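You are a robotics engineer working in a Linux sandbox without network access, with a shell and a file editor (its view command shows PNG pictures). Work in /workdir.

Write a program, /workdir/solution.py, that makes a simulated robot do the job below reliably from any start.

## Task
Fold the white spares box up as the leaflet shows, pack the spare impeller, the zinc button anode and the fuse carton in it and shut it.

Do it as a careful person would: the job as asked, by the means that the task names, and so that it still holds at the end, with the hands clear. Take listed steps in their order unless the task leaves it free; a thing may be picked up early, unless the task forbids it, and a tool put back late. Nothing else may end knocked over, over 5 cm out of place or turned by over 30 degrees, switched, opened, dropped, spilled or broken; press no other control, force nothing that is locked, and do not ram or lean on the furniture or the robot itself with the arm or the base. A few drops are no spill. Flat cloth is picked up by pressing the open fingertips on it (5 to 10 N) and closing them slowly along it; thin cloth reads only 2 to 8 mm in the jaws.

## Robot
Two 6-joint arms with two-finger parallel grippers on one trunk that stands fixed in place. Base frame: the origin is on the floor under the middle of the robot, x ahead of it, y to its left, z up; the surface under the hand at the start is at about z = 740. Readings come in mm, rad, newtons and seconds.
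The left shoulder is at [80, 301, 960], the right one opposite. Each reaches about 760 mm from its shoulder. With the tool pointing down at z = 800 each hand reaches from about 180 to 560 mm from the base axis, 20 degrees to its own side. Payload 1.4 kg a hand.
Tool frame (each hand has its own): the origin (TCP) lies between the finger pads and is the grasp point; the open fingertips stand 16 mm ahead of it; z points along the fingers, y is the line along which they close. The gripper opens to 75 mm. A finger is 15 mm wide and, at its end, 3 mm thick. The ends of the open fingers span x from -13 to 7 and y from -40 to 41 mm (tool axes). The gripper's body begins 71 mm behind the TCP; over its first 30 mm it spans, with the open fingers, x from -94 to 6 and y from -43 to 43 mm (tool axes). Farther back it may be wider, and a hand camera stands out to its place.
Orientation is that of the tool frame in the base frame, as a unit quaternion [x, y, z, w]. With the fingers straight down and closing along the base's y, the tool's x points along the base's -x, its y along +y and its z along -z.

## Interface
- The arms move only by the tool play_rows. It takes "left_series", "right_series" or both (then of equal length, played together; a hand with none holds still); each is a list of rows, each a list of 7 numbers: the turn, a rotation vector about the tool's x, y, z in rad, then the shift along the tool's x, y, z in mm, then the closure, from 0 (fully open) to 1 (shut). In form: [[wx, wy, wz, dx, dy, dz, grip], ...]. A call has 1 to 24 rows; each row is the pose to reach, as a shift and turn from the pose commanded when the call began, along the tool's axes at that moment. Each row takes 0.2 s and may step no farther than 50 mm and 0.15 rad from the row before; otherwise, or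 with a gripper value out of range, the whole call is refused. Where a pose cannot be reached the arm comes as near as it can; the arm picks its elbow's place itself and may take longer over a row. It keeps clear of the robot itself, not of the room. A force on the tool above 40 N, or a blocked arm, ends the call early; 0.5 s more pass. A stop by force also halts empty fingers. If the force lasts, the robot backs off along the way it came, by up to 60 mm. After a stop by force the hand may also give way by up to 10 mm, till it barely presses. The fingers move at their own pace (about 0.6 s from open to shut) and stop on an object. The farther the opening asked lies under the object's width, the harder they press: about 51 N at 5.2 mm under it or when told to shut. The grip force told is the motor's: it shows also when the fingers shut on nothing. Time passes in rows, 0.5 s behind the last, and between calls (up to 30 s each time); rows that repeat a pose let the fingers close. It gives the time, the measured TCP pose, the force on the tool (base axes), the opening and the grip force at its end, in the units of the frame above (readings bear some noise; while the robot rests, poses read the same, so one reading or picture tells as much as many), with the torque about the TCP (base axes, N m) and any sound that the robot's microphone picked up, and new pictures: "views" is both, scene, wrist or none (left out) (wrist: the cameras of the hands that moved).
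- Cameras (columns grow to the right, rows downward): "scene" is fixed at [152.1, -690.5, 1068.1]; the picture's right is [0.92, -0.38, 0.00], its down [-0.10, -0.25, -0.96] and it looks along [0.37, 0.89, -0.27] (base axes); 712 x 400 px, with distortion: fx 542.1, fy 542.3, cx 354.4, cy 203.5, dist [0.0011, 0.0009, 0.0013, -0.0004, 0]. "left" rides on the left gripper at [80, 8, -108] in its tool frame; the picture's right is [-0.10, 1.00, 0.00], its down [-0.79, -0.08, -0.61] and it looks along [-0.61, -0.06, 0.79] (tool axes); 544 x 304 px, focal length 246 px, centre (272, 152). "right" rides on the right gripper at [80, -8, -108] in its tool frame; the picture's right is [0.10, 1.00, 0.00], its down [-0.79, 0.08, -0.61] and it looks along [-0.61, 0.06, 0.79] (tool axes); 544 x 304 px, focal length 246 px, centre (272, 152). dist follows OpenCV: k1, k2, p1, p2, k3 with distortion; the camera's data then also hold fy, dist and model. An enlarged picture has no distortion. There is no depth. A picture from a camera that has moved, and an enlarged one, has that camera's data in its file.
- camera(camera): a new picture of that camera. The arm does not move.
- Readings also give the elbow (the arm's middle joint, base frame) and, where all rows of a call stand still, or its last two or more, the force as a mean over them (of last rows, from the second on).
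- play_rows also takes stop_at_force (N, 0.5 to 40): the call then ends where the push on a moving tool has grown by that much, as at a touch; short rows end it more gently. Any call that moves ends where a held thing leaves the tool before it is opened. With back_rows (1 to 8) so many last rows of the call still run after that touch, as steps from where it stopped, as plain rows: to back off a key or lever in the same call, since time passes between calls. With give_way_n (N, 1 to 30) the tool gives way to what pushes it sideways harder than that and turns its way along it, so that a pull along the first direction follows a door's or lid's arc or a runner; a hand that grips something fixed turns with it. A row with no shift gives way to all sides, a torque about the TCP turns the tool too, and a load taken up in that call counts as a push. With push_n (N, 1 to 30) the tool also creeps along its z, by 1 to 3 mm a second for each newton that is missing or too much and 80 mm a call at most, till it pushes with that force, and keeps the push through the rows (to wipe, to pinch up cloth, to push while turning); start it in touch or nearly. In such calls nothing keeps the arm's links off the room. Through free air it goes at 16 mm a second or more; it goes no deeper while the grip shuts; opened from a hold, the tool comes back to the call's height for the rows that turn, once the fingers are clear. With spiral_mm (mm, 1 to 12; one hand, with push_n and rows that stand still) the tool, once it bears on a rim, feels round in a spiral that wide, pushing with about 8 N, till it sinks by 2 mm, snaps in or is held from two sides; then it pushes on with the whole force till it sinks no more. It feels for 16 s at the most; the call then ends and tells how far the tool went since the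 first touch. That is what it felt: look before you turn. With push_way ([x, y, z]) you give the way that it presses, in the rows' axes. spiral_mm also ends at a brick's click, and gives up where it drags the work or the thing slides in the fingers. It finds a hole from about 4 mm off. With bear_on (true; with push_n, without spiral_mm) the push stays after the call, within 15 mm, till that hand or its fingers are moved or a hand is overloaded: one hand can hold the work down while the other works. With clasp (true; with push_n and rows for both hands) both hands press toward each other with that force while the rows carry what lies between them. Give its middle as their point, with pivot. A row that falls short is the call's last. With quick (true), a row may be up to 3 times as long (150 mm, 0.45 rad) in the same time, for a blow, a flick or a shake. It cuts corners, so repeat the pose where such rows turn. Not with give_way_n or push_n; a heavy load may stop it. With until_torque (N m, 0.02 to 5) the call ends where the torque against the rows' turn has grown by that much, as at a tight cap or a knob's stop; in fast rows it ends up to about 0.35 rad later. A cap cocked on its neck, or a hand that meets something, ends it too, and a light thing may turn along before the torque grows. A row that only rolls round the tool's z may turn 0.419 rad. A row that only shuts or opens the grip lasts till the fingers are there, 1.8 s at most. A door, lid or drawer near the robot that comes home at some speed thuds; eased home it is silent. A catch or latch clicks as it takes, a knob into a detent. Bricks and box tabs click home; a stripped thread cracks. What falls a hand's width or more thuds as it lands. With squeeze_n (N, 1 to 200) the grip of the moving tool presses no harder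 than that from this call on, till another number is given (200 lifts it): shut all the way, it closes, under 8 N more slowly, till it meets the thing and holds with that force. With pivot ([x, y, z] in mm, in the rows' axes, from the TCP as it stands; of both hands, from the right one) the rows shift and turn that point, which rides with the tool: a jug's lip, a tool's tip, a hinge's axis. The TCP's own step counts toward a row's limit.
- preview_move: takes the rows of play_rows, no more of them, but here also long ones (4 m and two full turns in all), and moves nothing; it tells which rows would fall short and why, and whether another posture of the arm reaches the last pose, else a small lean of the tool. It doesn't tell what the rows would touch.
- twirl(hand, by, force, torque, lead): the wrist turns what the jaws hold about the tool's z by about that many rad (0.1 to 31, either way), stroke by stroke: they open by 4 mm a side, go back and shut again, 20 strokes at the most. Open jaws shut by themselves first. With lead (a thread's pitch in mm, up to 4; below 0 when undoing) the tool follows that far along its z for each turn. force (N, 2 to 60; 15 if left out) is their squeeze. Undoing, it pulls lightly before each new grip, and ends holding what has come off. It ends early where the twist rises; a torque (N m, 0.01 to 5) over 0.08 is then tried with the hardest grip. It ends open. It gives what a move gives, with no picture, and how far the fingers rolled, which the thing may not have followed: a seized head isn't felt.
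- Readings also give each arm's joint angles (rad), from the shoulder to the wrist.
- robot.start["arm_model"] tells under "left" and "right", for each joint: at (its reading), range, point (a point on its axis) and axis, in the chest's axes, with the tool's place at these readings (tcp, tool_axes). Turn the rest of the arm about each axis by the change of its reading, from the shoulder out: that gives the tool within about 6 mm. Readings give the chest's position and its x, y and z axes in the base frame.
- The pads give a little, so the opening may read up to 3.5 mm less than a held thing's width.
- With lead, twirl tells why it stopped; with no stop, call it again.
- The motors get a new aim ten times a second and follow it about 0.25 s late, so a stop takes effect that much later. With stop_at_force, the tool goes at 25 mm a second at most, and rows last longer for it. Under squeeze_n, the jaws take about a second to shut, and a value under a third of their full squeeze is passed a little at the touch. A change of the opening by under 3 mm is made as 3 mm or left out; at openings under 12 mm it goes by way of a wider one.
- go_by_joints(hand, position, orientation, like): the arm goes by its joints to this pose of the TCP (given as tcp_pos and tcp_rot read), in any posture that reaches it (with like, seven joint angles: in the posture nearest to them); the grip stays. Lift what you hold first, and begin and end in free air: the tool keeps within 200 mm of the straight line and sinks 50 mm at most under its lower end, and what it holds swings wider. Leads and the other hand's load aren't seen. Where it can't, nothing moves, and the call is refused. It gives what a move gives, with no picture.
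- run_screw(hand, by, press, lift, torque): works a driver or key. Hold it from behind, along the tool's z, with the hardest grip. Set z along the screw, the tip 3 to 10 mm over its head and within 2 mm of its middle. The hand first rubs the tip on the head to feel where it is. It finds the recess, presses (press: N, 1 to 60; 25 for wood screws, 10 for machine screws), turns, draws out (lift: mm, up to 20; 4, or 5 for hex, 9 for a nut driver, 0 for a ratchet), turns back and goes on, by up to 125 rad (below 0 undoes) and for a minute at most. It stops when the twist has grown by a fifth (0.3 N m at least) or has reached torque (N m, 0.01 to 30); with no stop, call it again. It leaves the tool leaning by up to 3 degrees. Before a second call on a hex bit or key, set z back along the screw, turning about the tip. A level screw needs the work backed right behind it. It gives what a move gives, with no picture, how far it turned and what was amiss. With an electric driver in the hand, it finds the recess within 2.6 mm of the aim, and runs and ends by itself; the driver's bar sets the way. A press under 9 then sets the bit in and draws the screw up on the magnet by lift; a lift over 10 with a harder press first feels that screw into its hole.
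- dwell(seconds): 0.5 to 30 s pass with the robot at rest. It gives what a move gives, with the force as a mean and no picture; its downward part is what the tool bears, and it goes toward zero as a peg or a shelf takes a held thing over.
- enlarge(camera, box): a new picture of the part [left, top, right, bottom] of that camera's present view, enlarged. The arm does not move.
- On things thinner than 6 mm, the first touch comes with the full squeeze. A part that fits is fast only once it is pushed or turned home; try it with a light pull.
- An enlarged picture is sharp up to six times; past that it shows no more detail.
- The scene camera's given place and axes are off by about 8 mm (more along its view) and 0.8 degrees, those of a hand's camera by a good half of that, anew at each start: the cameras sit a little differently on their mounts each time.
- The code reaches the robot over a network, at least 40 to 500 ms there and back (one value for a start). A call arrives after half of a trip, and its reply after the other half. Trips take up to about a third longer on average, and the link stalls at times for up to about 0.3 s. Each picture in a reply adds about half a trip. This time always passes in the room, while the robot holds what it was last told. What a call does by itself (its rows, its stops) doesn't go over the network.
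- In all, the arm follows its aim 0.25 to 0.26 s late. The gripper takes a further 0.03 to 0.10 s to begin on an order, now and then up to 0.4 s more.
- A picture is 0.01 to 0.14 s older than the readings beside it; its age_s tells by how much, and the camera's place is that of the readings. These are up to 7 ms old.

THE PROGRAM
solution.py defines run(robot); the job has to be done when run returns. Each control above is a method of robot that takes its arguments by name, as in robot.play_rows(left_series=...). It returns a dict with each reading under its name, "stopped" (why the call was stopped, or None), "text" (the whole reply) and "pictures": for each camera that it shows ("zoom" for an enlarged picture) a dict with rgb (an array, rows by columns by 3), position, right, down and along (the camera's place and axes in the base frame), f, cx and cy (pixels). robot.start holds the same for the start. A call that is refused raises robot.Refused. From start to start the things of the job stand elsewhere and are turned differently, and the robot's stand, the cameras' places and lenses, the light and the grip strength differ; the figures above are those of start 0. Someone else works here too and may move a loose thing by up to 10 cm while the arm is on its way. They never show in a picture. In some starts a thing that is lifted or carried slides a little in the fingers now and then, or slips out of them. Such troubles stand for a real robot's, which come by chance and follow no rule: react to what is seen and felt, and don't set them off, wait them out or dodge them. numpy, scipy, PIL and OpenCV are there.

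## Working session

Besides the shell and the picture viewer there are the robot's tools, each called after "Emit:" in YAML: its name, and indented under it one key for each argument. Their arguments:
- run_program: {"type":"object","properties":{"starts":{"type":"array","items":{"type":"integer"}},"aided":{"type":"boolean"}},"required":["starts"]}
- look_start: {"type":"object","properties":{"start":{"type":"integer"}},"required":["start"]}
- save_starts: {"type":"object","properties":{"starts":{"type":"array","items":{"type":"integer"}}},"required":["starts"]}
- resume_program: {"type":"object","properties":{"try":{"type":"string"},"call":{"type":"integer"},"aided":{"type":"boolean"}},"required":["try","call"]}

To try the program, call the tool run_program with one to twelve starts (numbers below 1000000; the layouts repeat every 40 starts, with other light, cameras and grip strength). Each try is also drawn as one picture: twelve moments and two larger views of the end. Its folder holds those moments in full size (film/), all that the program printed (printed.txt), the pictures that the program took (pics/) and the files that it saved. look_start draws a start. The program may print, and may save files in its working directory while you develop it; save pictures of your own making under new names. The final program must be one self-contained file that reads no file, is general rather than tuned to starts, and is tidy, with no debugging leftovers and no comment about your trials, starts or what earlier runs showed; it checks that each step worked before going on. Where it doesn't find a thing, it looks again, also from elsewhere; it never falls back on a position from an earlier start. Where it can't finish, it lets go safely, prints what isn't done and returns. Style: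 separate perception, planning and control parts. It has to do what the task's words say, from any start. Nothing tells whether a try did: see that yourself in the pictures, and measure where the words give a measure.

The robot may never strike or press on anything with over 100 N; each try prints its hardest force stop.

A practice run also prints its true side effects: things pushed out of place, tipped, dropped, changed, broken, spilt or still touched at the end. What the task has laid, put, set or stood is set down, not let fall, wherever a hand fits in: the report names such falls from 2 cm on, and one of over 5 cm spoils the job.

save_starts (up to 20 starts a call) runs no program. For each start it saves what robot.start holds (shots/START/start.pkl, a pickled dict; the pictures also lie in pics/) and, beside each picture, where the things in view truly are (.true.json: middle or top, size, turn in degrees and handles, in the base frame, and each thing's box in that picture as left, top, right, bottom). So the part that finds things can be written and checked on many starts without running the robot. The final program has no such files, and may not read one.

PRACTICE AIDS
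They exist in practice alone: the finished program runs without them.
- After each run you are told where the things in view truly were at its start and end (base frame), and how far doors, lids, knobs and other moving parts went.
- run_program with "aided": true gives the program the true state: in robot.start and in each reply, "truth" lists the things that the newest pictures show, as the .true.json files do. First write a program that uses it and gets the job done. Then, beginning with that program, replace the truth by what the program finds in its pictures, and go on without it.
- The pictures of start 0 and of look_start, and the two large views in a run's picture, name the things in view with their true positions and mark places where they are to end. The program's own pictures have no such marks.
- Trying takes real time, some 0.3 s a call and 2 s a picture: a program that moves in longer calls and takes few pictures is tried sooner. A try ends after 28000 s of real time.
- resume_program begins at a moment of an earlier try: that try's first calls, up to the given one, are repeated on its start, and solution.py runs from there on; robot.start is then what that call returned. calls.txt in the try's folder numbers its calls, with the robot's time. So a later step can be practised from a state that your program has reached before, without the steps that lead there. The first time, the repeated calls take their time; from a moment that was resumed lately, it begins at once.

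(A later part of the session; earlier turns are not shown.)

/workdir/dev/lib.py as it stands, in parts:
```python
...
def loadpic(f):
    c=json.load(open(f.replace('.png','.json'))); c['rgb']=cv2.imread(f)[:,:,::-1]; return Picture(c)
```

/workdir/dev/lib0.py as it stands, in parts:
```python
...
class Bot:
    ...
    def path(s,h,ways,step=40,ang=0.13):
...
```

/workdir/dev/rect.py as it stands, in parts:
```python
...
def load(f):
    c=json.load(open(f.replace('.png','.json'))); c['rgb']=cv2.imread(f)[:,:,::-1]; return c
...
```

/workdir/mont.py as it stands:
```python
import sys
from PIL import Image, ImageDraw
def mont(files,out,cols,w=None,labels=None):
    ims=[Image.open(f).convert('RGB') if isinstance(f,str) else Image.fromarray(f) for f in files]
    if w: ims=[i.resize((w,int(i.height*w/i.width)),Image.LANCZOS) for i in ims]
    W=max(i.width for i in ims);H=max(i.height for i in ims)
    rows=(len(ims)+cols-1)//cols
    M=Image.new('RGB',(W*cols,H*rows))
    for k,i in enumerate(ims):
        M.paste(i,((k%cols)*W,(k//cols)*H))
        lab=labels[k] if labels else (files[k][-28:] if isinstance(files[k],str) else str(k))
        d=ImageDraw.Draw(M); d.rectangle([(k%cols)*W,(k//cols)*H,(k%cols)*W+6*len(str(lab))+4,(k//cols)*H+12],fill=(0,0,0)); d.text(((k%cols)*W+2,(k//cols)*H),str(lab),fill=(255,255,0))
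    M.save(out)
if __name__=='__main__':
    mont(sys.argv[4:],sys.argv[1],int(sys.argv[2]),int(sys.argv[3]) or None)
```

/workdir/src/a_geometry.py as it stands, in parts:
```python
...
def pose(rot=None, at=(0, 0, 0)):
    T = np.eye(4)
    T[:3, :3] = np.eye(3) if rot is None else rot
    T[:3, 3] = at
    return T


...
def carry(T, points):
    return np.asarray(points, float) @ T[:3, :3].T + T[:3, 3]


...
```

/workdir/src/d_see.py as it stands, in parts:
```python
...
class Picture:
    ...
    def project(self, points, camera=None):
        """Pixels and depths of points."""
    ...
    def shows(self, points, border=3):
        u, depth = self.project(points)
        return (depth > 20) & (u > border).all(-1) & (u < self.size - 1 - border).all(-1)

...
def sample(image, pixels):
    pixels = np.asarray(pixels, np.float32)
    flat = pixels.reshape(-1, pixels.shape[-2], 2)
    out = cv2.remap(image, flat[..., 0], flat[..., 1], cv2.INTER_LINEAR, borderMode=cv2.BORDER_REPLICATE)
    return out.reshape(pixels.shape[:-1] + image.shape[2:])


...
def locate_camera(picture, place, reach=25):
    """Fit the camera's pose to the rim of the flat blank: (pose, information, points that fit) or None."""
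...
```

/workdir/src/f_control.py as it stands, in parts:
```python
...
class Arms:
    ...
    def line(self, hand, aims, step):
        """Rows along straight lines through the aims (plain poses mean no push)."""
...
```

```bash
cd /workdir && cat dev/common.py dev/e9.py dev/e10.py dev/e6.py dev/mock.py b.sh
```

```text
import pickle, os, time
np.set_printoptions(precision=1, suppress=True, linewidth=200)
def truth(arms):
    return {t['name'].replace('white spares box','').strip():t for t in arms.reply.get('truth',[])}
def tr(arms,refresh=False):
    if refresh:
        r=arms.robot.camera(camera='scene'); arms.reply=dict(arms.reply,truth=r.get('truth',[]))
    T=truth(arms); b=T.get('',{})
    return f"box{b.get('centre')} {b.get('yaw')} t{b.get('tilt')} "+' '.join(f"{''.join(w[0] for w in k.split()) if k!='lid' else k}={t['now']:.0f}" for k,t in sorted(T.items()) if abs(t.get('now',0))>0.9)
def st(arms,h,B=None):
    T=arms.at(h); G=arms.goal(h); p=carry(T,TIP); e=p-carry(G,TIP); F=arms.felt(h)
    if B is not None: p=carry(inverse(B),p); e=e@B[:3,:3]; F=F@B[:3,:3]
    return f"{h[0]} tip{p} e{e} a{gap(T,G)[1]:.1f} F{F} w{arms.width(h):.1f}"+(f" STOP {arms.stopped[:80]}" if arms.stopped else '')+''.join(' '+l for l in arms.reply['text'].split('\n') if 'sound' in l or 'heard' in l or 'click' in l)
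def zoom(arms,P,half):
    p=arms.scene0; u,z=p.project(P); k=half*p.focal[0]/z
    return arms.picture('scene',[max(0,u[0]-k*1.78),max(0,u[1]-k),min(711,u[0]+k*1.78),min(399,u[1]+k)])
def tip_pose(tip,R): return pose(R,np.asarray(tip,float)-R@TIP)
def dump(arms,name,**extra):
    d={k:v for k,v in arms.__dict__.items() if k not in('robot','reply','model','scene0')}
    d['model']={h:m.__dict__ for h,m in arms.model.items()}; d['scene0']=arms.scene0.__dict__; d['extra']=extra
    d['calls']=arms.robot.calls; pickle.dump(d,open(name+'.pkl','wb')); print('DUMP',name,arms.robot.calls)
def restore(robot,path):
    d=pickle.load(open(path,'rb')); a=Arms.__new__(Arms); ex=d.pop('extra'); a.__dict__.update(d); a.robot=Counted(robot,d.get('calls',47)); a.reply=robot.start
    if 'aim' in d:
        a.told={h:solve_arm(h,a.aim[h])[0] for h in HANDS}; a.wanted=dict(a.told); a.push={h:NO_PUSH for h in HANDS}; a.trim={h:np.zeros(6) for h in HANDS}; a.lead=dict(a.trim); del a.aim
    a.model={}
    for h,m in d['model'].items(): a.model[h]=ArmModel.__new__(ArmModel); a.model[h].__dict__.update(m)
    a.scene0=Picture.__new__(Picture); a.scene0.__dict__.update(d['scene0'])
    return a,ex
PARK={h:np.array([SIDE[h]*0.9,0.0,1.6,1.4,0,0]) for h in HANDS}
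def orient(cam_az,lean_az=0,lean=0):
    """tool x towards azimuth cam_az, then hand leaning (top) towards lean_az"""
    d=np.array([cosd(lean_az),sind(lean_az),0]); return turn(np.cross(Z,d),lean)@axes(-Z,[cosd(cam_az),sind(cam_az),0])
def goto(a,ts,grips=None,up=70):
    r={}
    for h,T in ts.items():
        G=a.goal(h); q,room=a.model[h].joints_for(shifted(T,up*Z))
        if room<0 or a.model[h].joints_for(T)[1]<0: print('ROOM',h,room,a.model[h].joints_for(T))
        r[h]=[q]
    a.swing(r,grips)

class Counted:
    def __init__(s,robot,calls=0): s.inner=robot; s.calls=calls; s.start=robot.start; s.Refused=robot.Refused; s.truth=robot.start.get('truth',[])
    def __getattr__(s,n):
        f=getattr(s.inner,n)
        def g(**k):
            s.calls+=1; r=f(**k); s.truth=r.get('truth',s.truth); return r
        return g
LOG=[]
_play=Arms.play
def _logged(self,series,**o):
    r=_play(self,series,**o); LOG.append(dict(reply={k:v for k,v in self.reply.items() if k not in('pictures','truth')},told=dict(self.told),wanted=dict(self.wanted),lead=dict(self.lead),trim=dict(self.trim),push=dict(self.push),call=self.robot.calls))
    if self.stopped: print('!!',self.robot.calls,self.stopped[:100],[l[:200] for l in self.reply['text'].split('\n') if 'out of reach' in l])
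    return r
Arms.play=_logged
def savelog(): pickle.dump(LOG,open('log.pkl','wb'))
CENTRES={'':('floor',(0,0)),'right back ear':('back ear+',(123,102.6)),'left back ear':('back ear-',(-123,102.6)),'right lid wing':('wing+',(112.3,204.6)),'left lid wing':('wing-',(-112.3,204.6)),'back wall':('back',(0,103.2)),'right side':('side+',(123.1,0)),'left side':('side-',(-123.1,0)),'lid':('lid',(0,201.3)),'inner wall':('inner',(0,-162.5)),'wall top':('top',(0,-133.1)),'front wall':('front',(0,-103.2)),'lid flap':('flap',(0,294.7)),'right front ear':('front ear+',(123,-102.5)),'left front ear':('front ear-',(-123,-102.5))}
class Truth:
    """true box state, mapped into the calibrated world"""
    def __init__(s,a,B=None,W=None,ang=None):
        s.a=a; s.B=B; s.ang=dict(ang or {}); s.W=np.eye(4) if W is None else W
        s.get()
        if W is None: s.W=B@inverse(s.B); s.B=B
    def get(s,cams=('scene',)):
        for c in cams:
            s.a.robot.camera(camera=c)
            T={t['name'].replace('white spares box','').strip():t for t in s.a.robot.truth}
            s.fresh=set()
            for k,t in T.items():
                if 'now' in t: s.ang[CENTRES[k][0]]=t['now']; s.fresh.add(CENTRES[k][0])
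            P=panel_poses(np.eye(4),s.ang); A=[];C=[]
            for k,t in T.items():
                if k in CENTRES:
                    n,c=CENTRES[k]; par=PANELS[n][0]
                    if n=='floor' or par=='floor' or par in s.fresh or abs(s.ang.get(par,0))<1: A.append(complex(*carry(P[n],[*c,1.5])[:2])); C.append(complex(*t['centre'][:2]))
            if len(A)>2:
                A=np.array(A);C=np.array(C); z=((C-C.mean())*(A-A.mean()).conj()).sum(); z/=abs(z); o=C.mean()-z*A.mean()
                s.B=s.W@on_table(o.real,o.imag,np.degrees(np.angle(z)))
            s.T=T
        return s
    def __str__(s):
        return f"[{s.B[0,3]:.0f} {s.B[1,3]:.0f} {yaw_of(s.B):.1f} t{s.T.get('',{}).get('tilt')}] "+' '.join(f"{k.replace(' ear','E')}={v:.0f}{'' if k in s.fresh else '?'}" for k,v in sorted(s.ang.items()) if abs(v)>.9)
def hold_point(T,pt): return lambda p: pose(T,np.asarray(p,float)-T@np.asarray(pt,float))
def check(a,h,T,width,B,ang,skip=(),other=None,leaf=495):
    """clearances of a pose"""
    f,p=[carry(T,k) for k in hand_points(width)]; P=panel_poses(B,ang); c,r=arm_balls(h,T); al=np.vstack([f,p])
    o={'room':100*a.model[h].joints_for(T)[1],'beam':min(box_distance(al,*BEAM).min(),(box_distance(c,*BEAM)-r).min()),'table':p[:,2].min()-740,'ftab':f[:,2].min()-740+10,
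       'leaf':min((leaf+.3*(al[:,2]-740)-al[:,0]).min()+10,(leaf+.3*(c[:,2]-740)-c[:,0]-r).min())}
    for n in PANELS:
        o[n]=min(panel_distance(n,P[n],p).min(),99 if n in skip else panel_distance(n,P[n],f).min()+3)
    if other is not None:
        g='left' if h=='right' else 'right'; o['hands']=hands_apart({h:T,g:other},{h:width,g:0})-15
    return o
def worst(os,lim=8):
    w={}
    for i,o in enumerate(os):
        for k,v in o.items():
            if v<lim and v<w.get(k,(1e9,))[0]: w[k]=(round(float(v)),i)
    return w
def leaning(az,lean): return -np.array([sind(lean)*cosd(az),sind(lean)*sind(az),cosd(lean)])
def dense_finger():
    P=[]
    for z in np.arange(16,-58,-1.5):
        far=np.interp(-z,[-16,0,21,32,41,47],[-6,-19,-40,-56,-75,-95]); th=np.interp(-z,[-16,10,50],[3,6,22.5])
        P+=[(x,y,z) for x in np.linspace(far,6.5,int((6.5-far)/8)+2) for y in(-th,th)]
    return np.array(P)
DF=dense_finger()
def touch_pose(name,P,pt,face,R,off=0):
    """shut fingers touching the face (+1 inner, -1 outer) with the tip over pt"""
    m=face*P[:3,2]; T=tip_pose(carry(P,[*pt,1.5]),R); p=carry(inverse(P)@T,DF); k=inside(PANELS[name][3],p,0.5)
    d=1.5-(face*(p[k,2]-1.5)).min(); return shifted(T,(d+off)*m),m
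MOCK=os.getcwd().startswith('/tmp/mock')
JOB=[None]; WARN={}
def _look(self,cams=('scene',)):
    if MOCK: return
    t=self.t; t.ang=dict(self.angles); t.get(cams); self.angles=dict(t.ang); self.set_place(t.B)
def _note(self,m,h=None):
    if MOCK: return
    keep=dict(self.angles); t=self.t; t.get((h,) if h else ('scene',))
    e=''
    if h:
        a=self.arms; M=np.column_stack([self.u,self.v,Z]); p=carry(a.at(h),TIP)
        e=f"{h[0]} {(p-self.place[:3,3])@M} e{(p-carry(a.goal(h),TIP))@M} F{a.felt(h)@M} w{a.width(h):.1f}"
    print(' ',m,e,f"[{t.B[0,3]:.0f} {t.B[1,3]:.0f} {yaw_of(t.B):.1f} t{t.T.get('',{}).get('tilt')}]",' '.join(f"{k.replace(' ear','E').replace('front','f').replace('back','b')}={v:.0f}" for k,v in sorted(t.ang.items()) if k in t.fresh and abs(v-keep.get(k,0))>1.5))
Job.look=_look; Job.note=_note
_play2=Arms.play
def _checked(self,series,**o):
    j=JOB[0]
    if j is not None and MOCK:
        for h,rows in series.items():
            g='left' if h=='right' else 'right'
            for i,(q,push,grip) in enumerate(rows):
                if i%2 and i<len(rows)-1: continue
                oth=self.model[g].tool(series[g][min(i,len(series[g])-1)][0]) if g in series else self.goal(g)
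                c=check(self,h,self.model[h].tool(q),75*(1-grip),j.place,j.angles,(),oth,LEAF[0])
                c['room']=min(c['room'],100*(q-JOINT_LOW).min(),100*(JOINT_HIGH-q).min())
                for k,v in c.items():
                    if k not in j.touching and v<6 and v<WARN.get(k,(1e9,))[0]: WARN[k]=(round(float(v)),h[0],self.robot.calls+1)
    r=_play2(self,series,**o)
    for l in self.reply['text'].split('\n'):
        if re.search('sound|heard|click|thud',l): print('  SOUND',l[:150])
    return r
import re
LEAF=[540]
Arms.play=_checked
def step(j,name,f,*a,save=False,**k):
    WARN.clear(); c0=j.arms.robot.calls; f(*a,**k); j.look(('scene',))
    print(name,a,f"calls {c0}-{j.arms.robot.calls}",dict(WARN) if MOCK else j.t)
    if save: dump(j.arms,save,B=j.place,W=j.t.W,ang=j.angles)
def resume(robot,path):
    a,ex=restore(robot,path); j=Job(a,ex['B'],ex.get('ang')); j.t=Truth(a,ex['B'],ex.get('W'),ex.get('ang')); JOB[0]=j; return j
def rollover(j):
    F,L=j.front_hand,j.lid_hand; a=j.arms
    def S(vi,z,lean,down=0,inward=0,vo=None):
        w=60 if vo is None else vo-vi
        rot=j.tilt(-j.u,0,lean); tip=(0,-w/2*np.sign(rot[:,1]@j.v),16)
        return Aim(placed(rot,tip,j.spot(0,vi,z)),-down*Z-inward*j.v,closure(w))
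    P=lambda r,k,l,**kw: j.pad(1,r,k,l,width=60,finger=-1,**kw)
    a.move({F:[Aim(P(150,42,25),grip=closure(60)),P(130,27,25),P(100,33,25),P(100,55,25),P(102,75,25),S(72,102,25,0,2)]},10,squeeze_n=40)
    for k in ((55,97,20,2,2.5),(42,86,15,4,2),(34,73,10,5.5,1),(31,63,5,6,0,88),(31,55,5,7,0,86),(31,48,5,8,0,84),(33,40,5,8,0,82),(37,32,5,6,0,80),(45,24,5,4,0,79),(55,20,3,2,0,78),(64,18,0,0,0,78)):
        A=S(*k)
        a.move({F:[A,A]},5); j.note(k[:2],F)
    T=A.T
    a.move({F:[Aim(T,grip=SHUT)]*4}); j.note('squeeze',F)
    a.move({F:[Aim(T,grip=closure(30))]*4}); j.note('open',F)
def run(robot):
    j=resume(robot,'/workdir/runs/029_start35/sides.pkl'); F,L=j.front_hand,j.lid_hand; a=j.arms
    keep=Job.note; Job.note=lambda *a:None
    j.let_go_floor(L)
    j.hold_floor(L,115)
    step(j,'ear',j.fold_ear,'front',j.far)
    step(j,'ear',j.fold_ear,'front',-j.far)
    j.let_go_floor(L); j.park(L)
    j.hold_floor(F,115)
    step(j,'ear',j.fold_ear,'back',j.far)
    step(j,'ear',j.fold_ear,'back',-j.far)
    j.let_go_floor(F); j.park(F)
    j.hold_floor(L,58,41)
    step(j,'front',j.raise_front,save='up')
    Job.note=keep
    step(j,'over',lambda:rollover(j),save='over')
def run(robot):
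    j=resume(robot,'/workdir/runs/030_start35/over.pkl'); F,L=j.front_hand,j.lid_hand; a=j.arms
    a.move({L:[Aim(a.goal(L),-20*Z)]})
    j.touching=('inner','front','top')
    def over():
        S=lambda vi,z,vo=78,push=NO_PUSH:Aim(placed(j.tilt(-j.u),TIP,j.spot(0,(vi+vo)/2,z)),push,closure(vo-vi))
        a.move({F:[S(38,22),S(38,13)]},5,squeeze_n=200); j.note('low',F)
        a.move({F:[S(50,13)]*3},5); j.note('50',F)
        T=S(64,12).T
        a.move({F:[Aim(T,grip=SHUT)]*6}); j.note('squeeze',F); print(a.reply['left_gripper_force'])
        for f in(5,10,15):
            a.move({F:[Aim(T,f*Z)]*3}); j.note(f,F)
        a.move({F:[Aim(a.at(F),grip=closure(30))]*4}); j.note('open',F)
    step(j,'over',over,save='over')
def front(j):
    F,L=j.front_hand,j.lid_hand; a=j.arms
    j.touching=('inner','front','top')
    step(j,'pry',j.pry,F,1,111.5,7,270)
    def up():
        a.move({F:[Aim(j.pad(1,r,k,l),-2*j.v) for r,k,l in((100,45,18),(95,55,20),(92,65,20),(92,75,20),(92,88,20))]},6); j.note('88',F)
        a.robot.dwell(seconds=10)
        a.move({F:[j.pad(1,95,k,20) for k in(75,60,48)]+[shifted(j.pad(1,95,45,20),50*Z)]},10)
    step(j,'up',up,save='up')
def run(robot):
    j=resume(robot,'/workdir/runs/007_start35/cal.pkl'); F,L=j.front_hand,j.lid_hand
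    step(j,'hold',j.hold_floor,L,35,35,22)
    step(j,'side',j.raise_side,j.far)
    step(j,'side',j.raise_side,-j.far,save='sides')
    j.let_go_floor(L)
    step(j,"hold",j.hold_floor,L,115)
    step(j,'ear',j.fold_ear,'front',j.far)
    step(j,'ear',j.fold_ear,'front',-j.far,save='fears')
    j.let_go_floor(L); j.park(L)
    step(j,'hold',j.hold_floor,F,115)
    step(j,'ear',j.fold_ear,'back',j.far)
    step(j,'ear',j.fold_ear,'back',-j.far,save='ears')
    j.let_go_floor(F); j.park(F)
    step(j,'hold',j.hold_floor,L,58,41)
    front(j)
"""kinematic dry run: python3 dev/mock.py START"""
import sys,pickle,os,json,numpy as np
os.makedirs('/tmp/mock',exist_ok=True); os.chdir('/tmp/mock')
G={'__name__':'sol'}; exec(compile(open('/workdir/solution.py').read(),'solution.py','exec'),G)
s=int(sys.argv[1]); start=pickle.load(open(f'/workdir/shots/{s}/start.pkl','rb'))
start['truth']=json.load(open(f'/workdir/shots/{s}/pics/000_scene.true.json'))['things']
class Refused(Exception): pass
class M:
    Refused=Refused
    def __init__(m): m.start=start; m.r=dict(start); m.aim={h:G['forward'](h,G['joints_read'](h,start)) for h in G['HANDS']}
    def put(m,h,T):
        q,room=G['solve_arm'](h,T); sg=G['SIDE'][h]; m.aim[h]=T
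        m.r[h+'_joint angles']=[-sg*q[0],q[1],0,q[2],q[3],np.pi/2+sg*q[4],-sg*q[5]]; return room,q
    def play_rows(m,**k):
        m.r=dict(m.r,stopped=None,text='')
        for h in G['HANDS']:
            rows=k.get(h+'_series')
            if rows:
                A=m.aim[h]; prev=A; assert len(rows)<=24; worst=(9,)
                for r in rows:
                    T=A@G['pose'](G['spin'](r[:3]),r[3:6]); d,a=G['gap'](prev,T); prev=T
                    if d>50 or a>8.59: print('MOCK step too long',h,d,a)
                    room,q=m.put(h,T); worst=min(worst,(room,list(q.round(2))))
                if worst[0]<0: print('MOCK limit',h,worst)
                m.r[h+'_grip_width']=75*(1-rows[-1][6])
        return m.r
    def camera(m,camera): return m.r
    def enlarge(m,camera,box): return dict(m.r,pictures={'zoom':start['pictures'][camera]})
    def dwell(m,seconds): return m.r
robot=M()
if 'restore' in G:
    old=G['restore']
    def restore(r,path):
        a,ex=old(r,path)
        for h in G['HANDS']: robot.put(h,G['forward'](h,a.told[h]))
        a.reply=robot.r; return a,ex
    G['restore']=restore
G['run'](robot)
#!/bin/bash
cd /workdir; cat src/[a-z]_*.py dev/common.py "$@" > solution.py; python3 -m py_compile solution.py
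```

```bash
cd /workdir && cat src/d_see.py src/e_plan.py dev/e1.py; ls runs | tail -8; ls runs/031_start35 runs/031_start35/pics | head -60
```

```text
# =============================================================================
# Perception
# =============================================================================

SEEN_TIPS = np.array([[6.0, -39.2, 15.0], [6.0, 39.2, 15.0]])


class Picture:
    """A picture and the pose of its camera (x right, y down, z along the view)."""

    def __init__(self, data):
        self.rgb = np.ascontiguousarray(data["rgb"][..., :3])
        rot = Rotation.from_matrix(np.column_stack([data["right"], data["down"], data["along"]]))
        self.pose = pose(rot.as_matrix(), data["position"])
        self.focal = np.array([data["f"], data.get("fy", data["f"])], float)
        self.centre = np.array([data["cx"], data["cy"]], float)
        self.dist = np.array(data.get("dist", np.zeros(5)), float)
        self.size = np.array(self.rgb.shape[1::-1])
        self.joints = None

    def project(self, points, camera=None):
        """Pixels and depths of points."""
        camera = self.pose if camera is None else camera
        d = (np.asarray(points, float) - camera[:3, 3]) @ camera[:3, :3]
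        u = d[..., :2] / np.maximum(d[..., 2:], 1.0)
        if self.dist.any():
            k1, k2, p1, p2 = self.dist[:4]
            x, y = u[..., 0], u[..., 1]
            r = np.minimum(x * x + y * y, 2.0)
            k = 1 + k1 * r + k2 * r * r
            u = np.stack([x * k + 2 * p1 * x * y + p2 * (r + 2 * x * x),
                          y * k + p1 * (r + 2 * y * y) + 2 * p2 * x * y], -1)
        return u * self.focal + self.centre, d[..., 2]

    def shows(self, points, border=3):
        u, depth = self.project(points)
        return (depth > 20) & (u > border).all(-1) & (u < self.size - 1 - border).all(-1)

    def on_level(self, pixels, z):
        """The points at height z that these pixels show."""
        u = (np.asarray(pixels, float) - self.centre) / self.focal
        rays = np.concatenate([u, np.ones_like(u[..., :1])], -1) @ self.pose[:3, :3].T
        return self.pose[:3, 3] + rays * (z - self.pose[2, 3]) / rays[..., 2:]


def sample(image, pixels):
    pixels = np.asarray(pixels, np.float32)
    flat = pixels.reshape(-1, pixels.shape[-2], 2)
    out = cv2.remap(image, flat[..., 0], flat[..., 1], cv2.INTER_LINEAR, borderMode=cv2.BORDER_REPLICATE)
    return out.reshape(pixels.shape[:-1] + image.shape[2:])


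def brownness(rgb):
    g = cv2.GaussianBlur(rgb, (0, 0), 1).astype(np.float32)
    return (g[..., 0] - g[..., 2]) / (g.sum(-1) + 30)


def whiteness(rgb):
    g = rgb.astype(np.float32)
    return 1.5 * g[..., 2] - 0.5 * g[..., 0]


def image_normals(picture, points, tangents, outward, camera=None):
    u = picture.project(points, camera)[0]
    t = picture.project(points + tangents, camera)[0] - u
    n = np.column_stack([t[:, 1], -t[:, 0]]) / (np.linalg.norm(t, axis=1)[:, None] + 1e-9)
    return u, n * np.sign(((picture.project(points + outward, camera)[0] - u) * n).sum(1))[:, None]


def peak(profiles, steps):
    """Place and height of each profile's highest point."""
    k = profiles[:, 1:-1].argmax(1) + 1
    a, b, c = (profiles[np.arange(len(k)), k + i] for i in (-1, 0, 1))
    return steps[k] + (steps[1] - steps[0]) * np.clip(0.5 * (a - c) / np.minimum(a - 2 * b + c, -1e-3), -1, 1), b


def locate_camera(picture, place, reach=25):
    """Fit the camera's pose to the rim of the flat blank: (pose, information, points that fit) or None."""
    points, normals = carry(place, BLANK_RIM[0]), BLANK_RIM[1] @ place[:3, :3].T
    white, brown = whiteness(picture.rgb), brownness(picture.rgb)
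    prior = np.diag(0.3 / np.array([25.0] * 3 + [0.1] * 3) ** 2)
    camera = picture.pose
    for radius in [r for r in (40, 25, 14, 8, 4, 3, 2) if r <= reach]:
        u, n = image_normals(picture, points, np.cross(normals, Z), normals, camera)
        steps = np.arange(-radius - 2, radius + 2.01, 0.5)
        levels = sample(white, u[:, None] + steps[:, None] * n[:, None])
        offset, drop = peak(levels[:, :-4] - levels[:, 4:], steps[2:-2])
        edge = u + offset[:, None] * n
        good = ((drop > 25) & (sample(brown, edge + 5 * n) > 0.06) & (picture.project(points, camera)[1] > 30)
                & (edge > 3).all(1) & (edge < picture.size - 4).all(1))
        if good.sum() < 30:
            return None
        for _ in range(4):
            def misfit(x):
                return ((picture.project(points[good], camera @ nudge(x))[0] - edge[good]) * n[good]).sum(1)
            r = misfit(np.zeros(6))
            J = np.column_stack([(misfit(1e-4 * e) - r) / 1e-4 for e in np.eye(6)])
            weight = 1 / (1 + (r / max(0.4, radius / 6)) ** 2)
            D = inverse(picture.pose) @ camera
            H = J.T @ (J * weight[:, None]) + prior
            camera = camera @ nudge(-np.linalg.solve(H, J.T @ (weight * r) + prior @ np.r_[D[:3, 3], spin_of(D[:3, :3])]))
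    fitting = int((np.abs(r) < 1).sum())
    return (camera, H, fitting) if fitting >= max(60, 0.8 * len(r)) else None


def blank_guesses(picture, count=4):
    """Likely places of the flat blank, best first, from the picture's colours on the table."""
    cell, low = 6.0, np.array([-150.0, -900.0])
    grid = np.stack(np.meshgrid(np.arange(220), np.arange(300), indexing="ij"), -1) * cell + low
    points = np.concatenate([grid, np.full(grid.shape[:2] + (1,), TABLE + CARD)], -1)
    u = picture.project(points)[0]
    brown, level = sample(brownness(picture.rgb), u), sample(picture.rgb.min(-1), u)
    seen = picture.shows(points)
    bench = seen & (brown > 0.08)
    white = seen & (brown < 0.05) & (level > (1.25 * np.median(level[bench]) if bench.any() else 90))
    offsets = np.stack(np.meshgrid(*[np.arange(-58, 59)] * 2, indexing="ij"), -1) * cell
    body = on_blank(offsets).astype(np.float32)
    ring = on_blank(offsets, 22).astype(np.float32) - body
    on_body = white - 3.0 * bench.astype(np.float32)
    on_ring = 2.5 * bench - 2.5 * white.astype(np.float32)
    found = []
    for yaw in range(0, 360, 5):
        M = cv2.getRotationMatrix2D((58, 58), yaw, 1)
        score = sum(cv2.filter2D(image.astype(np.float32), -1, cv2.warpAffine(kernel, M, (117, 117)),
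                                 borderType=cv2.BORDER_CONSTANT) for image, kernel in ((on_body, body), (on_ring, ring)))
        i = np.unravel_index(score.argmax(), score.shape)
        found.append((float(score[i]), *grid[i], yaw))
    guesses = []
    for _, x, y, yaw in sorted(found, reverse=True):
        if all(abs(wrap(yaw - yaw_of(g))) > 12 for g in guesses):
            guesses.append(on_table(x, y, yaw))
    return guesses[:count]


def find_blank(picture, guesses=None):
    """The blank's place and the camera's corrected pose, or None."""
    best = None
    for guess in blank_guesses(picture) if guesses is None else guesses:
        fit = locate_camera(picture, guess, 14)
        if fit and (best is None or fit[2] > best[1][2]):
            best = guess, fit
    if best is None:
        return None
    guess, (camera, _, _) = best

    def moved(x):
        return shifted(about(guess[:3, 3], spin([0, 0, x[2]])), [x[0], x[1], 0])

    def misfit(x):
        D = inverse(picture.pose) @ moved(x) @ camera
        return np.r_[D[:3, 3] / 8.0, spin_of(D[:3, :3]) / 0.009]

    M = moved(least_squares(misfit, np.zeros(3)).x)
    return (M @ guess, M @ camera) if gap(M @ camera, picture.pose)[1] < 10 else None


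def find_fingertips(pictures, mount):
    """The pixels of the two open fingertips, which stay dark while the background changes."""
    brightest = np.max([p.rgb.max(-1) for p in pictures], 0).astype(np.float32)
    tips = []
    for u in pictures[0].project(SEEN_TIPS, mount)[0]:
        corner = u.astype(int) - (26, 24)
        patch = cv2.resize(brightest[corner[1]:corner[1] + 52, corner[0]:corner[0] + 52], None, fx=4, fy=4,
                           interpolation=cv2.INTER_CUBIC)
        dark = patch < 0.5 * (np.percentile(patch, 3) + np.percentile(patch, 80))
        labels = cv2.connectedComponents(dark.astype(np.uint8))[1]
        if not labels[-1].any():
            return None
        rows, columns = np.nonzero(labels == np.bincount(labels[-1])[1:].argmax() + 1)
        if rows.min() == 0:
            return None
        end = rows < rows.min() + 10
        tips.append(corner + (np.array([columns[end].mean(), rows[end].mean()]) + 0.5) / 4 - 0.5)
    return pictures[0], np.array(tips)


# =============================================================================
# Planning
# =============================================================================

BEAM = (np.array([-100.0, -440.0, 795.0]), np.array([165.0, 440.0, 860.0]))


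def box_surface(low, high, step):
    ticks = [np.linspace(a, b, max(2, int(np.ceil((b - a) / step)) + 1)) for a, b in zip(low, high)]
    points = np.stack(np.meshgrid(*ticks, indexing="ij"), -1).reshape(-1, 3)
    return points[((points == low) | (points == high)).any(1)]


def make_finger():
    points = []
    for z in (16, 12, 8, 3, -3, -10, -17, -24, -32, -40, -48, -58):
        far = np.interp(-z, [-16, 0, 21, 32, 41, 47], [-6, -19, -40, -56, -75, -95])
        thick = np.interp(-z, [-16, 10, 50], [3, 6, 22.5])
        points += [(x, y, z) for x in np.linspace(far, 6.5, int((6.5 - far) / 9) + 2) for y in (0, thick)]
    return np.array(points)


FINGER = make_finger()
PALM = np.vstack([box_surface((-95, -44, -100), (7, 44, -60), 14), box_surface((-76, -32, -190), (-12, 32, -100), 22),
                  box_surface((66, -21, -129), (94, 21, -101), 14), box_surface((-12, -8, -135), (66, 8, -115), 16)])


def hand_points(width):
    """Points on the fingers and on the rest of the hand, in the tool's axes."""
    finger = FINGER + (0, width / 2, 0)
    return np.vstack([finger, finger * (1, -1, 1)]), PALM


def box_distance(points, low, high):
    d = np.maximum(low - points, points - high)
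    return np.linalg.norm(np.maximum(d, 0), axis=-1) + np.minimum(d.max(-1), 0)


def hull_planes(outline):
    hull = cv2.convexHull(np.array(outline, np.float32))[:, 0].astype(float)
    along = np.roll(hull, -1, 0) - hull
    normal = np.column_stack([along[:, 1], -along[:, 0]]) / np.linalg.norm(along, axis=1)[:, None]
    return normal, (hull * normal).sum(1)


PANEL_PLANES = {name: hull_planes(panel[3]) for name, panel in PANELS.items()}


def panel_distance(name, place, points):
    p = (points - place[:3, 3]) @ place[:3, :3]
    normal, offset = PANEL_PLANES[name]
    beside, over = (p[:, :2] @ normal.T - offset).max(1), np.abs(p[:, 2] - CARD / 2) - CARD / 2
    return np.hypot(np.maximum(beside, 0), np.maximum(over, 0)) + np.minimum(np.maximum(beside, over), 0)


def arm_balls(hand, T):
    """Centres and radii of balls that fill the arm behind the hand."""
    _, elbow, wrist, knuckle = arm_chain(hand, solve_arm(hand, T)[0])[0]
    centres = np.vstack([np.linspace(elbow, wrist, 7), np.linspace(wrist, knuckle, 3)])
    return centres, np.r_[[42.0] * 7, 48, 55, 55]


def hands_apart(poses, widths):
    """The least distance between the two arms."""
    clouds = []
    for hand in HANDS:
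        points = carry(poses[hand], np.vstack(hand_points(widths[hand]))[::3])
        centres, radii = arm_balls(hand, poses[hand])
        clouds.append((np.vstack([points, centres]), np.r_[np.zeros(len(points)), radii]))
    (a, ra), (b, rb) = clouds
    return float((cdist(a, b) - ra[:, None] - rb).min())

PARK={h:np.array([SIDE[h]*0.9,0.0,1.6,1.4,0,0]) for h in HANDS}
def cal_views(h,B,n,rng):
    out=[]
    while len(out)<n:
        p=carry(B,[rng.uniform(-70,70),rng.uniform(-150,250),rng.uniform(60,140)])
        az=np.degrees(np.arctan2(p[1]-300*SIDE[h],p[0]-60))
        R=turn(Z,az)@turn(Y,rng.uniform(-50,20))@turn(X,rng.uniform(-35,35))@turn(Z,rng.uniform(-100,100))@DOWN
        T=pose(R,p); cp=carry(T,[80,0,-108]); al=R@[-.61,0,.79]
        if al[2]>-.6 or cp[2]<880 or cp[0]<200: continue
        hit=carry(inverse(B),cp+al*(740-cp[2])/al[2])
        if abs(hit[0])>90 or not -110<hit[1]<240: continue
        pts=carry(T,[[-95,60,-47],[-95,-60,-47],[-44,0,-170],[0,0,16]])
        if pts[:,2].min()<790 or pts[:,0].max()>B[0,3]+150 or pts[:,0].min()<220: continue
        q,room=solve_arm(h,T)
        if room>.12: out.append(q)
    return out
def run(robot):
    a=Arms(robot); a.swing({h:[PARK[h]] for h in HANDS})
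    p=a.picture('scene'); B,cam=find_blank(p); a.scene_fix=cam@inverse(p.pose); p.pose=cam; a.scene0=p
    print(B[:3,3],yaw_of(B),tr(a,True))
    rng=np.random.default_rng(0)
    for h in HANDS:
        S=[];pics=[]
        for q in cal_views(h,B,10,rng):
            here=a.aimed_joints(h)
            up=[solve_arm(h,shifted(forward(h,k),30*Z))[0] for k in(here,q)]
            if not a.swing({h:[up[0],up[1],q,q]}): print(a.reply['text'])
            p=a.picture(h); pics.append(p); f=locate_camera(p,B,40 if len(S)<2 else 14)
            if f:
                print(h,f[2],np.array(gap(f[0],p.pose)))
                S.append((p.joints,f[0],f[1])); a.model[h].calibrate(S)
        tips=find_fingertips(pics,a.model[h].mount); print(a.model[h].calibrate(S,tips),a.model[h].x/ArmModel.SPREAD)
        a.swing({h:[solve_arm(h,shifted(a.aim[h],40*Z))[0],PARK[h]]})
    dump(a,'cal',B=B)
    for h in HANDS:
      for pt in([0,-40,3],[-60,40,3]):
        R=turn(Z,-30*SIDE[h])@turn(Y,-20)@DOWN
        T=tip_pose(carry(B,pt),R)
        a.swing({h:[a.model[h].joints_for(shifted(T,80*Z))[0]]},{h:SHUT}); a.move({h:[shifted(T,10*Z)]}); print(st(a,h,B)); a.settle(h); print(st(a,h,B))
        for dz in(4,0,-3,-6,-10,-14):
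            a.move({h:[shifted(T,dz*Z)]*3}); print(dz,st(a,h,B))
        a.move({h:[shifted(T,80*Z)]})
      a.swing({h:[PARK[h]]})
    print(os.getcwd(),os.path.exists('/workdir/NOTES.md'))
024_start35
025_start35
026_start35
027_start35
028_start35
029_start35
030_start35
031_start35
runs/031_start35:
calls.txt
film
film.png
over.pkl
pics
printed.txt
solution.py

runs/031_start35/pics:
249_scene.json
249_scene.png
250_scene.json
250_scene.png
253_left.json
253_left.png
255_left.json
255_left.png
257_left.json
257_left.png
259_left.json
259_left.png
261_left.json
261_left.png
263_left.json
263_left.png
265_left.json
265_left.png
266_scene.json
266_scene.png
```

```bash
cd /workdir && cat runs/031_start35/printed.txt; tail -20 runs/031_start35/calls.txt; python3 mont.py /tmp/m.png 2 700 runs/031_start35/pics/253_left.png runs/031_start35/pics/257_left.png runs/031_start35/pics/265_left.png runs/031_start35/pics/266_scene.png
```

```text
  low l [ 1.2 58.9 16.3] e[1.4 0.8 3.3] F[-0.2 -0.5 -4.4] w39.7 [357 42 179.1 t0] inner=52 top=91
  50 l [ 1.8 65.5 15.5] e[1.9 1.4 2.5] F[ 0.2 -0.6 -1.7] w27.0 [357 42 179.1 t0] inner=60 top=96
  squeeze l [ 1.7 73.1 17.4] e[1.9 2.  5.4] F[ 0.2 -0.1 -3.1] w8.6 [357 42 179.0 t0] inner=111 top=69
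39.1
  5 l [ 0.9 72.7 17.4] e[1.1 1.6 5.5] F[ 0.3 -0.1  2.1] w8.6 [357 42 179.0 t0] inner=111 top=69
  10 l [ 0.8 72.8 19.3] e[1.  1.7 7.3] F[ 0.3 -0.2  5.9] w8.6 [357 42 179.0 t0] inner=111 top=69
  15 l [ 1.3 72.4 23.5] e[ 1.5  1.3 11.5] F[ 0.4 -0.8  8.4] w8.6 [357 41 179.0 t2] b=2 inner=112 top=68
  open l [ 5.6 67.  31.8] e[ 4.4 -5.5  8.3] F[ 0.2  0.9 -2.1] w29.7 [357 42 179.0 t0] f=86 inner=78 top=65
over () calls 207-222 [357 42 179.0 t0] backE+=87 backE-=87 front=86 frontE+=89 frontE-=89 inner=78 side+=89 side-=89 top=65
DUMP over 222
203 540.8 s play_rows
204 541.0 s camera
205 541.4 s camera
206 541.7 s camera
207 544.0 s play_rows
208 545.7 s play_rows
209 545.9 s camera
210 547.6 s play_rows
211 547.8 s camera
212 549.8 s play_rows
213 550.0 s camera
214 551.7 s play_rows
215 551.9 s camera
216 553.6 s play_rows
217 553.8 s camera
218 555.4 s play_rows
219 555.6 s camera
220 558.3 s play_rows
221 558.5 s camera
222 558.8 s camera
```

View /tmp/m.png

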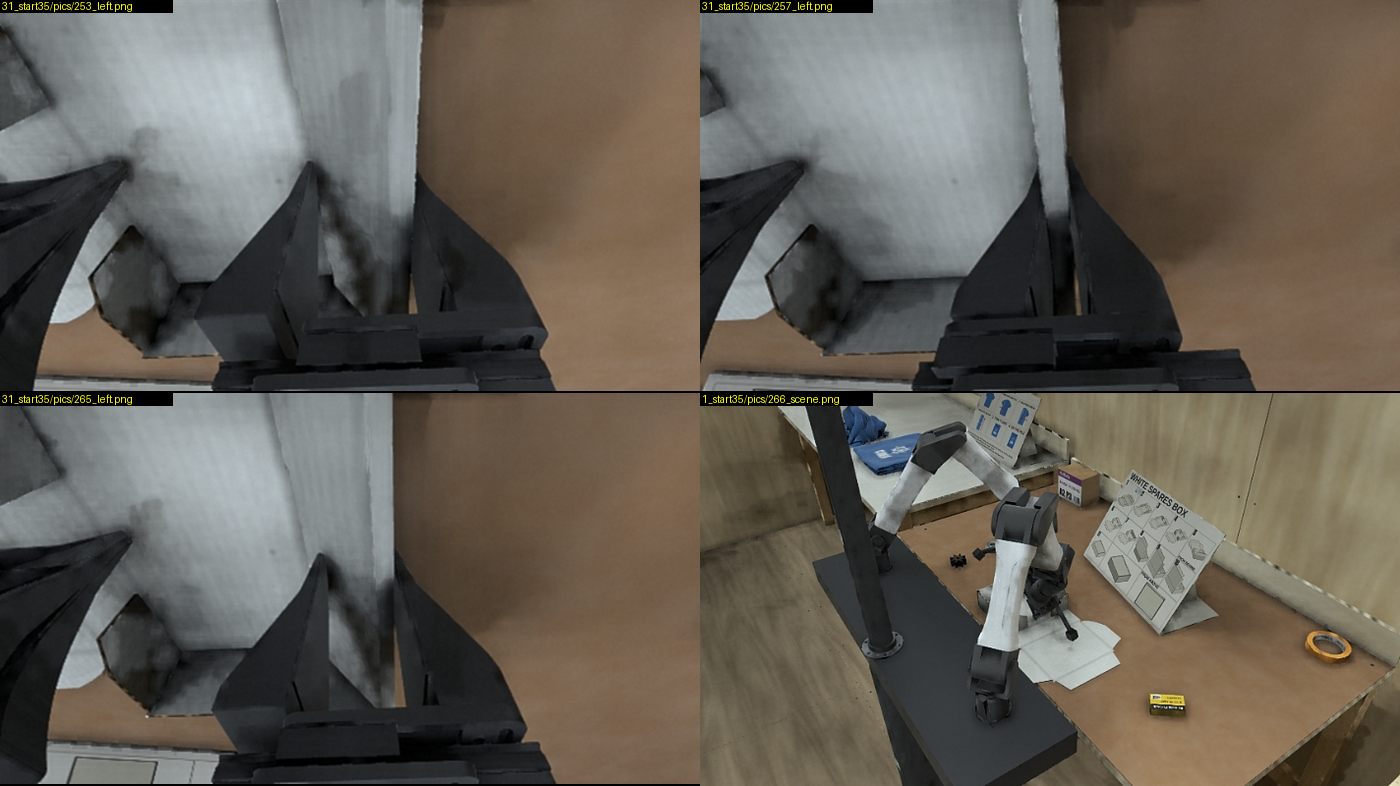

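View /workdir/start0/pics/000_scene.png

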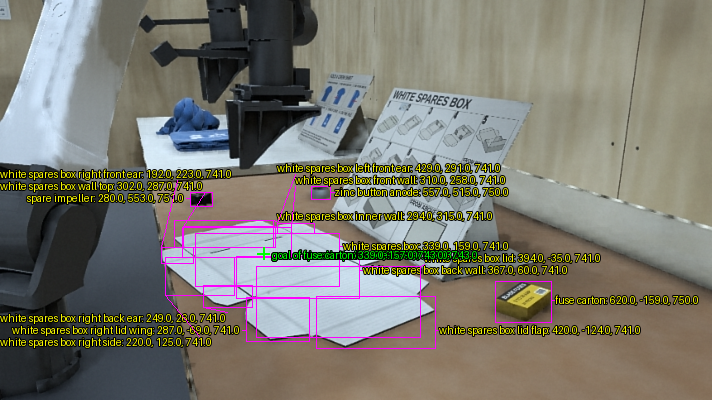

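```bash
cd /workdir && ls runs/007_start35/pics | head -60; cat dev/lib.py dev/top.py; ls pics /tmp/*.png 2>/dev/null | head -60; python3 -c "
import json
t=json.load(open('shots/35/pics/000_scene.true.json'))
for k in t['things']: print(k)
print({k:v for k,v in t.items() if k!='things'})"
```

```text
000_left.json
000_left.png
000_right.json
000_right.png
000_scene.json
000_scene.png
002_scene.json
002_scene.png
003_scene.json
003_scene.png
006_left.json
006_left.png
008_left.json
008_left.png
011_left.json
011_left.png
013_left.json
013_left.png
016_left.json
016_left.png
019_left.json
019_left.png
021_left.json
021_left.png
025_left.json
025_left.png
028_left.json
028_left.png
030_left.json
030_left.png
034_right.json
034_right.png
037_right.json
037_right.png
039_right.json
039_right.png
042_right.json
042_right.png
046_right.json
046_right.png
048_right.json
048_right.png
051_right.json
051_right.png
053_right.json
053_right.png
056_right.json
056_right.png
058_right.json
058_right.png
import sys,pickle,json,glob,os,numpy as np,cv2
_G={'__name__':'sol'}; exec(compile(''.join(open(f).read() for f in sorted(glob.glob('/workdir/src/[a-z]_*.py'))),'src','exec'),_G); globals().update({k:v for k,v in _G.items() if not k.startswith('__')})
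np.set_printoptions(precision=2,suppress=True,linewidth=200)
def start(s): return pickle.load(open(f'/workdir/shots/{s}/start.pkl','rb'))
def things(s):
    T={}
    for f in glob.glob(f'/workdir/shots/{s}/pics/*.true.json'):
        for t in json.load(open(f))['things']: T[t['name'].replace('white spares box','').strip()]=t
    return T
def loadpic(f):
    c=json.load(open(f.replace('.png','.json'))); c['rgb']=cv2.imread(f)[:,:,::-1]; return Picture(c)
from lib import *
out=[]
for s in map(int,sys.argv[1:]):
    p=Picture(start(s)['pictures']['scene']); B,cam=find_blank(p); p.pose=cam
    k=3.0; xs,ys=np.meshgrid(np.arange(900,0,-k),np.arange(750,-750,-k),indexing='ij')
    P=np.stack([xs,ys,0*xs+740],-1); im=sample(p.rgb,p.project(P)[0]).copy(); im[~p.shows(P)]=0
    px=lambda x,y:(int((750-y)/k),int((900-x)/k))
    for x in(163,350,500): cv2.line(im,px(x,435),px(x,-435),(255,0,0),1)
    for n,t in things(s).items():
        if n in('spare impeller','zinc button anode','fuse carton'): cv2.circle(im,px(*t['centre'][:2]),9,(0,255,0),1)
    cv2.putText(im,str(s),(5,20),0,.7,(255,255,0),2); out.append(im)
while len(out)%3: out.append(0*out[0])
cv2.imwrite('/tmp/m.png',np.vstack([np.hstack(out[i:i+3]) for i in range(0,len(out),3)])[:,:,::-1])
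/tmp/m.png

pics:
a.png
blank_raw.png
m1.png
{'name': 'white spares box', 'centre': [354.0, 55.0, 741.0], 'size': [193.0, 153.0, 3.0], 'yaw': -178.0, 'tilt': 0, 'foot_top_z': [740.0, 743.0], 'box': [315, 194, 373, 247]}
{'name': 'spare impeller', 'centre': [314.0, 360.0, 751.0], 'size': [51.0, 51.0, 22.0], 'yaw': 137.0, 'tilt': 0, 'foot_top_z': [740.0, 762.0], 'box': [254, 163, 271, 179]}
{'name': 'white spares box inside', 'top': [354.0, 53.0, 743.0], 'size': [166.0, 116.0], 'yaw': -178.0}
{'name': 'zinc button anode', 'centre': [408.0, 293.0, 750.0], 'size': [48.0, 48.0, 20.0], 'yaw': 128.0, 'tilt': 0, 'foot_top_z': [740.0, 760.0]}
{'name': 'fuse carton', 'centre': [422.0, -425.0, 750.0], 'size': [75.0, 45.0, 20.0], 'yaw': 141.0, 'tilt': 0, 'foot_top_z': [740.0, 760.0], 'box': [456, 306, 494, 329]}
{'name': 'white spares box right back ear', 'centre': [234.0, -52.0, 741.0], 'handles': [[239.0, -74.0, 741.0]], 'moves': 'turns', 'axis': [-1.0, -0.03, 0.0], 'pivot': [232.0, -23.0, 741.0], 'now': 0.0, 'shut_open': [90.0, 0.0], 'box': [320, 256, 326, 266]}
{'name': 'white spares box right lid wing', 'centre': [248.0, -153.0, 741.0], 'handles': [[232.0, -167.0, 741.0]], 'moves': 'turns', 'axis': [-0.03, 1.0, 0.0], 'pivot': [269.0, -150.0, 741.0], 'now': 0.0, 'shut_open': [90.0, 0.0], 'box': [325, 261, 362, 297]}
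{'name': 'white spares box back wall', 'centre': [357.0, -48.0, 741.0], 'moves': 'turns', 'axis': [-1.0, -0.03, 0.0], 'pivot': [356.0, -22.0, 741.0], 'now': -0.0, 'shut_open': [90.0, 0.0], 'box': [319, 220, 387, 261]}
{'name': 'white spares box lid', 'centre': [361.0, -146.0, 741.0], 'moves': 'turns', 'axis': [-1.0, -0.03, 0.0], 'pivot': [358.0, -75.0, 741.0], 'now': 0.0, 'shut_open': [90.0, 0.0], 'box': [328, 231, 423, 295]}
{'name': 'white spares box right side', 'centre': [231.0, 51.0, 741.0], 'moves': 'turns', 'axis': [-0.03, 1.0, 0.0], 'pivot': [257.0, 51.0, 741.0], 'now': -0.0, 'shut_open': [90.0, 0.0], 'box': [274, 220, 283, 234]}
{'name': 'white spares box inner wall', 'centre': [348.0, 217.0, 741.0], 'handles': [[347.0, 235.0, 741.0]], 'moves': 'turns', 'axis': [1.0, 0.03, 0.0], 'pivot': [349.0, 191.0, 741.0], 'now': -0.0, 'shut_open': [90.0, 0.0], 'box': [264, 178, 328, 208]}
{'name': 'white spares box wall top', 'centre': [349.0, 188.0, 741.0], 'moves': 'turns', 'axis': [1.0, 0.03, 0.0], 'pivot': [349.0, 184.0, 741.0], 'now': -0.0, 'shut_open': [90.0, 0.0], 'box': [272, 184, 329, 209]}
{'name': 'white spares box front wall', 'centre': [350.0, 158.0, 741.0], 'moves': 'turns', 'axis': [1.0, 0.03, 0.0], 'pivot': [351.0, 131.0, 741.0], 'now': -0.0, 'shut_open': [90.0, 0.0], 'box': [272, 185, 340, 219]}
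{'name': 'white spares box right front ear', 'centre': [227.0, 153.0, 741.0], 'handles': [[231.0, 176.0, 741.0]], 'moves': 'turns', 'axis': [1.0, 0.03, 0.0], 'pivot': [227.0, 124.0, 741.0], 'now': -0.0, 'shut_open': [90.0, 0.0], 'box': [263, 209, 282, 224]}
{'name': 'white spares box lid flap', 'centre': [364.0, -240.0, 741.0], 'handles': [[364.0, -255.0, 741.0]], 'moves': 'turns', 'axis': [-1.0, -0.03, 0.0], 'pivot': [363.0, -218.0, 741.0], 'now': 0.0, 'shut_open': [90.0, 0.0], 'box': [365, 261, 431, 303]}
{'name': 'white spares box left back ear', 'centre': [480.0, -43.0, 741.0], 'handles': [[470.0, -66.0, 741.0]], 'moves': 'turns', 'axis': [-1.0, -0.03, 0.0], 'pivot': [480.0, -14.0, 741.0], 'now': 0.0, 'shut_open': [90.0, 0.0], 'box': [374, 213, 399, 231]}
{'time_s': 0.0}
```

```bash
cd /workdir && cat > /tmp/r.py <<'E'
import sys; sys.path.insert(0,'/workdir/dev')
from lib import *
d=pickle.load(open('/workdir/runs/007_start35/cal.pkl','rb')); B=d['extra']['B']
acc=0;wt=0
k=0.25; xs,ys=np.meshgrid(np.arange(-110,110,k),np.arange(-200,-30,k))
P=carry(B,np.stack([xs,ys,0*xs+3],-1))
for f in sorted(glob.glob('/workdir/runs/007_start35/pics/0*_left.png')+glob.glob('/workdir/runs/007_start35/pics/0*_right.png'))[2:]:
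    p=loadpic(f); r=locate_camera(p,B,40)
    if not r: continue
    p.pose=r[0]; u,z=p.project(P); im=sample(p.rgb,u).astype(float).mean(-1); ok=p.shows(P)&(im>90)
    ok=cv2.erode(ok.astype(np.uint8),np.ones((15,15)))>0
    hp=im-cv2.GaussianBlur(im,(0,0),20); w=ok/z**4
    acc=acc+hp*w; wt=wt+w; print(f,np.linalg.norm(p.pose[:3,3]-carry(B,[0,-70,0])))
im=np.clip(128+12*acc/(wt+1e-30),0,255).astype(np.uint8)
im=cv2.cvtColor(im,cv2.COLOR_GRAY2BGR)
for y in(-76.5,-69.8,-129.5,-136.2,-188): cv2.line(im,(0,int((y+200)/k)),(40,int((y+200)/k)),(0,0,255),1)
cv2.imwrite('/tmp/m.png',im)
E
python3 /tmp/r.py
```

```text
/workdir/runs/007_start35/pics/006_left.png 187.2010533298361
/workdir/runs/007_start35/pics/008_left.png 225.82276969407687
/workdir/runs/007_start35/pics/011_left.png 189.4464192849103
/workdir/runs/007_start35/pics/013_left.png 375.2044476874867
/workdir/runs/007_start35/pics/016_left.png 274.947901911922
/workdir/runs/007_start35/pics/019_left.png 272.4665795442772
/workdir/runs/007_start35/pics/021_left.png 186.76488470442908
/workdir/runs/007_start35/pics/025_left.png 294.0569139453463
/workdir/runs/007_start35/pics/028_left.png 180.33658876937545
/workdir/runs/007_start35/pics/030_left.png 216.3674455636606
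/workdir/runs/007_start35/pics/034_right.png 342.7937324023207
/workdir/runs/007_start35/pics/037_right.png 393.8403383186285
/workdir/runs/007_start35/pics/039_right.png 362.1458430945594
/workdir/runs/007_start35/pics/042_right.png 217.71847825711478
/workdir/runs/007_start35/pics/046_right.png 334.107490009569
/workdir/runs/007_start35/pics/048_right.png 306.82236380828414
/workdir/runs/007_start35/pics/051_right.png 315.34818658309246
/workdir/runs/007_start35/pics/053_right.png 252.90130757225654
/workdir/runs/007_start35/pics/056_right.png 329.37115312226257
/workdir/runs/007_start35/pics/058_right.png 275.0244337329193
```

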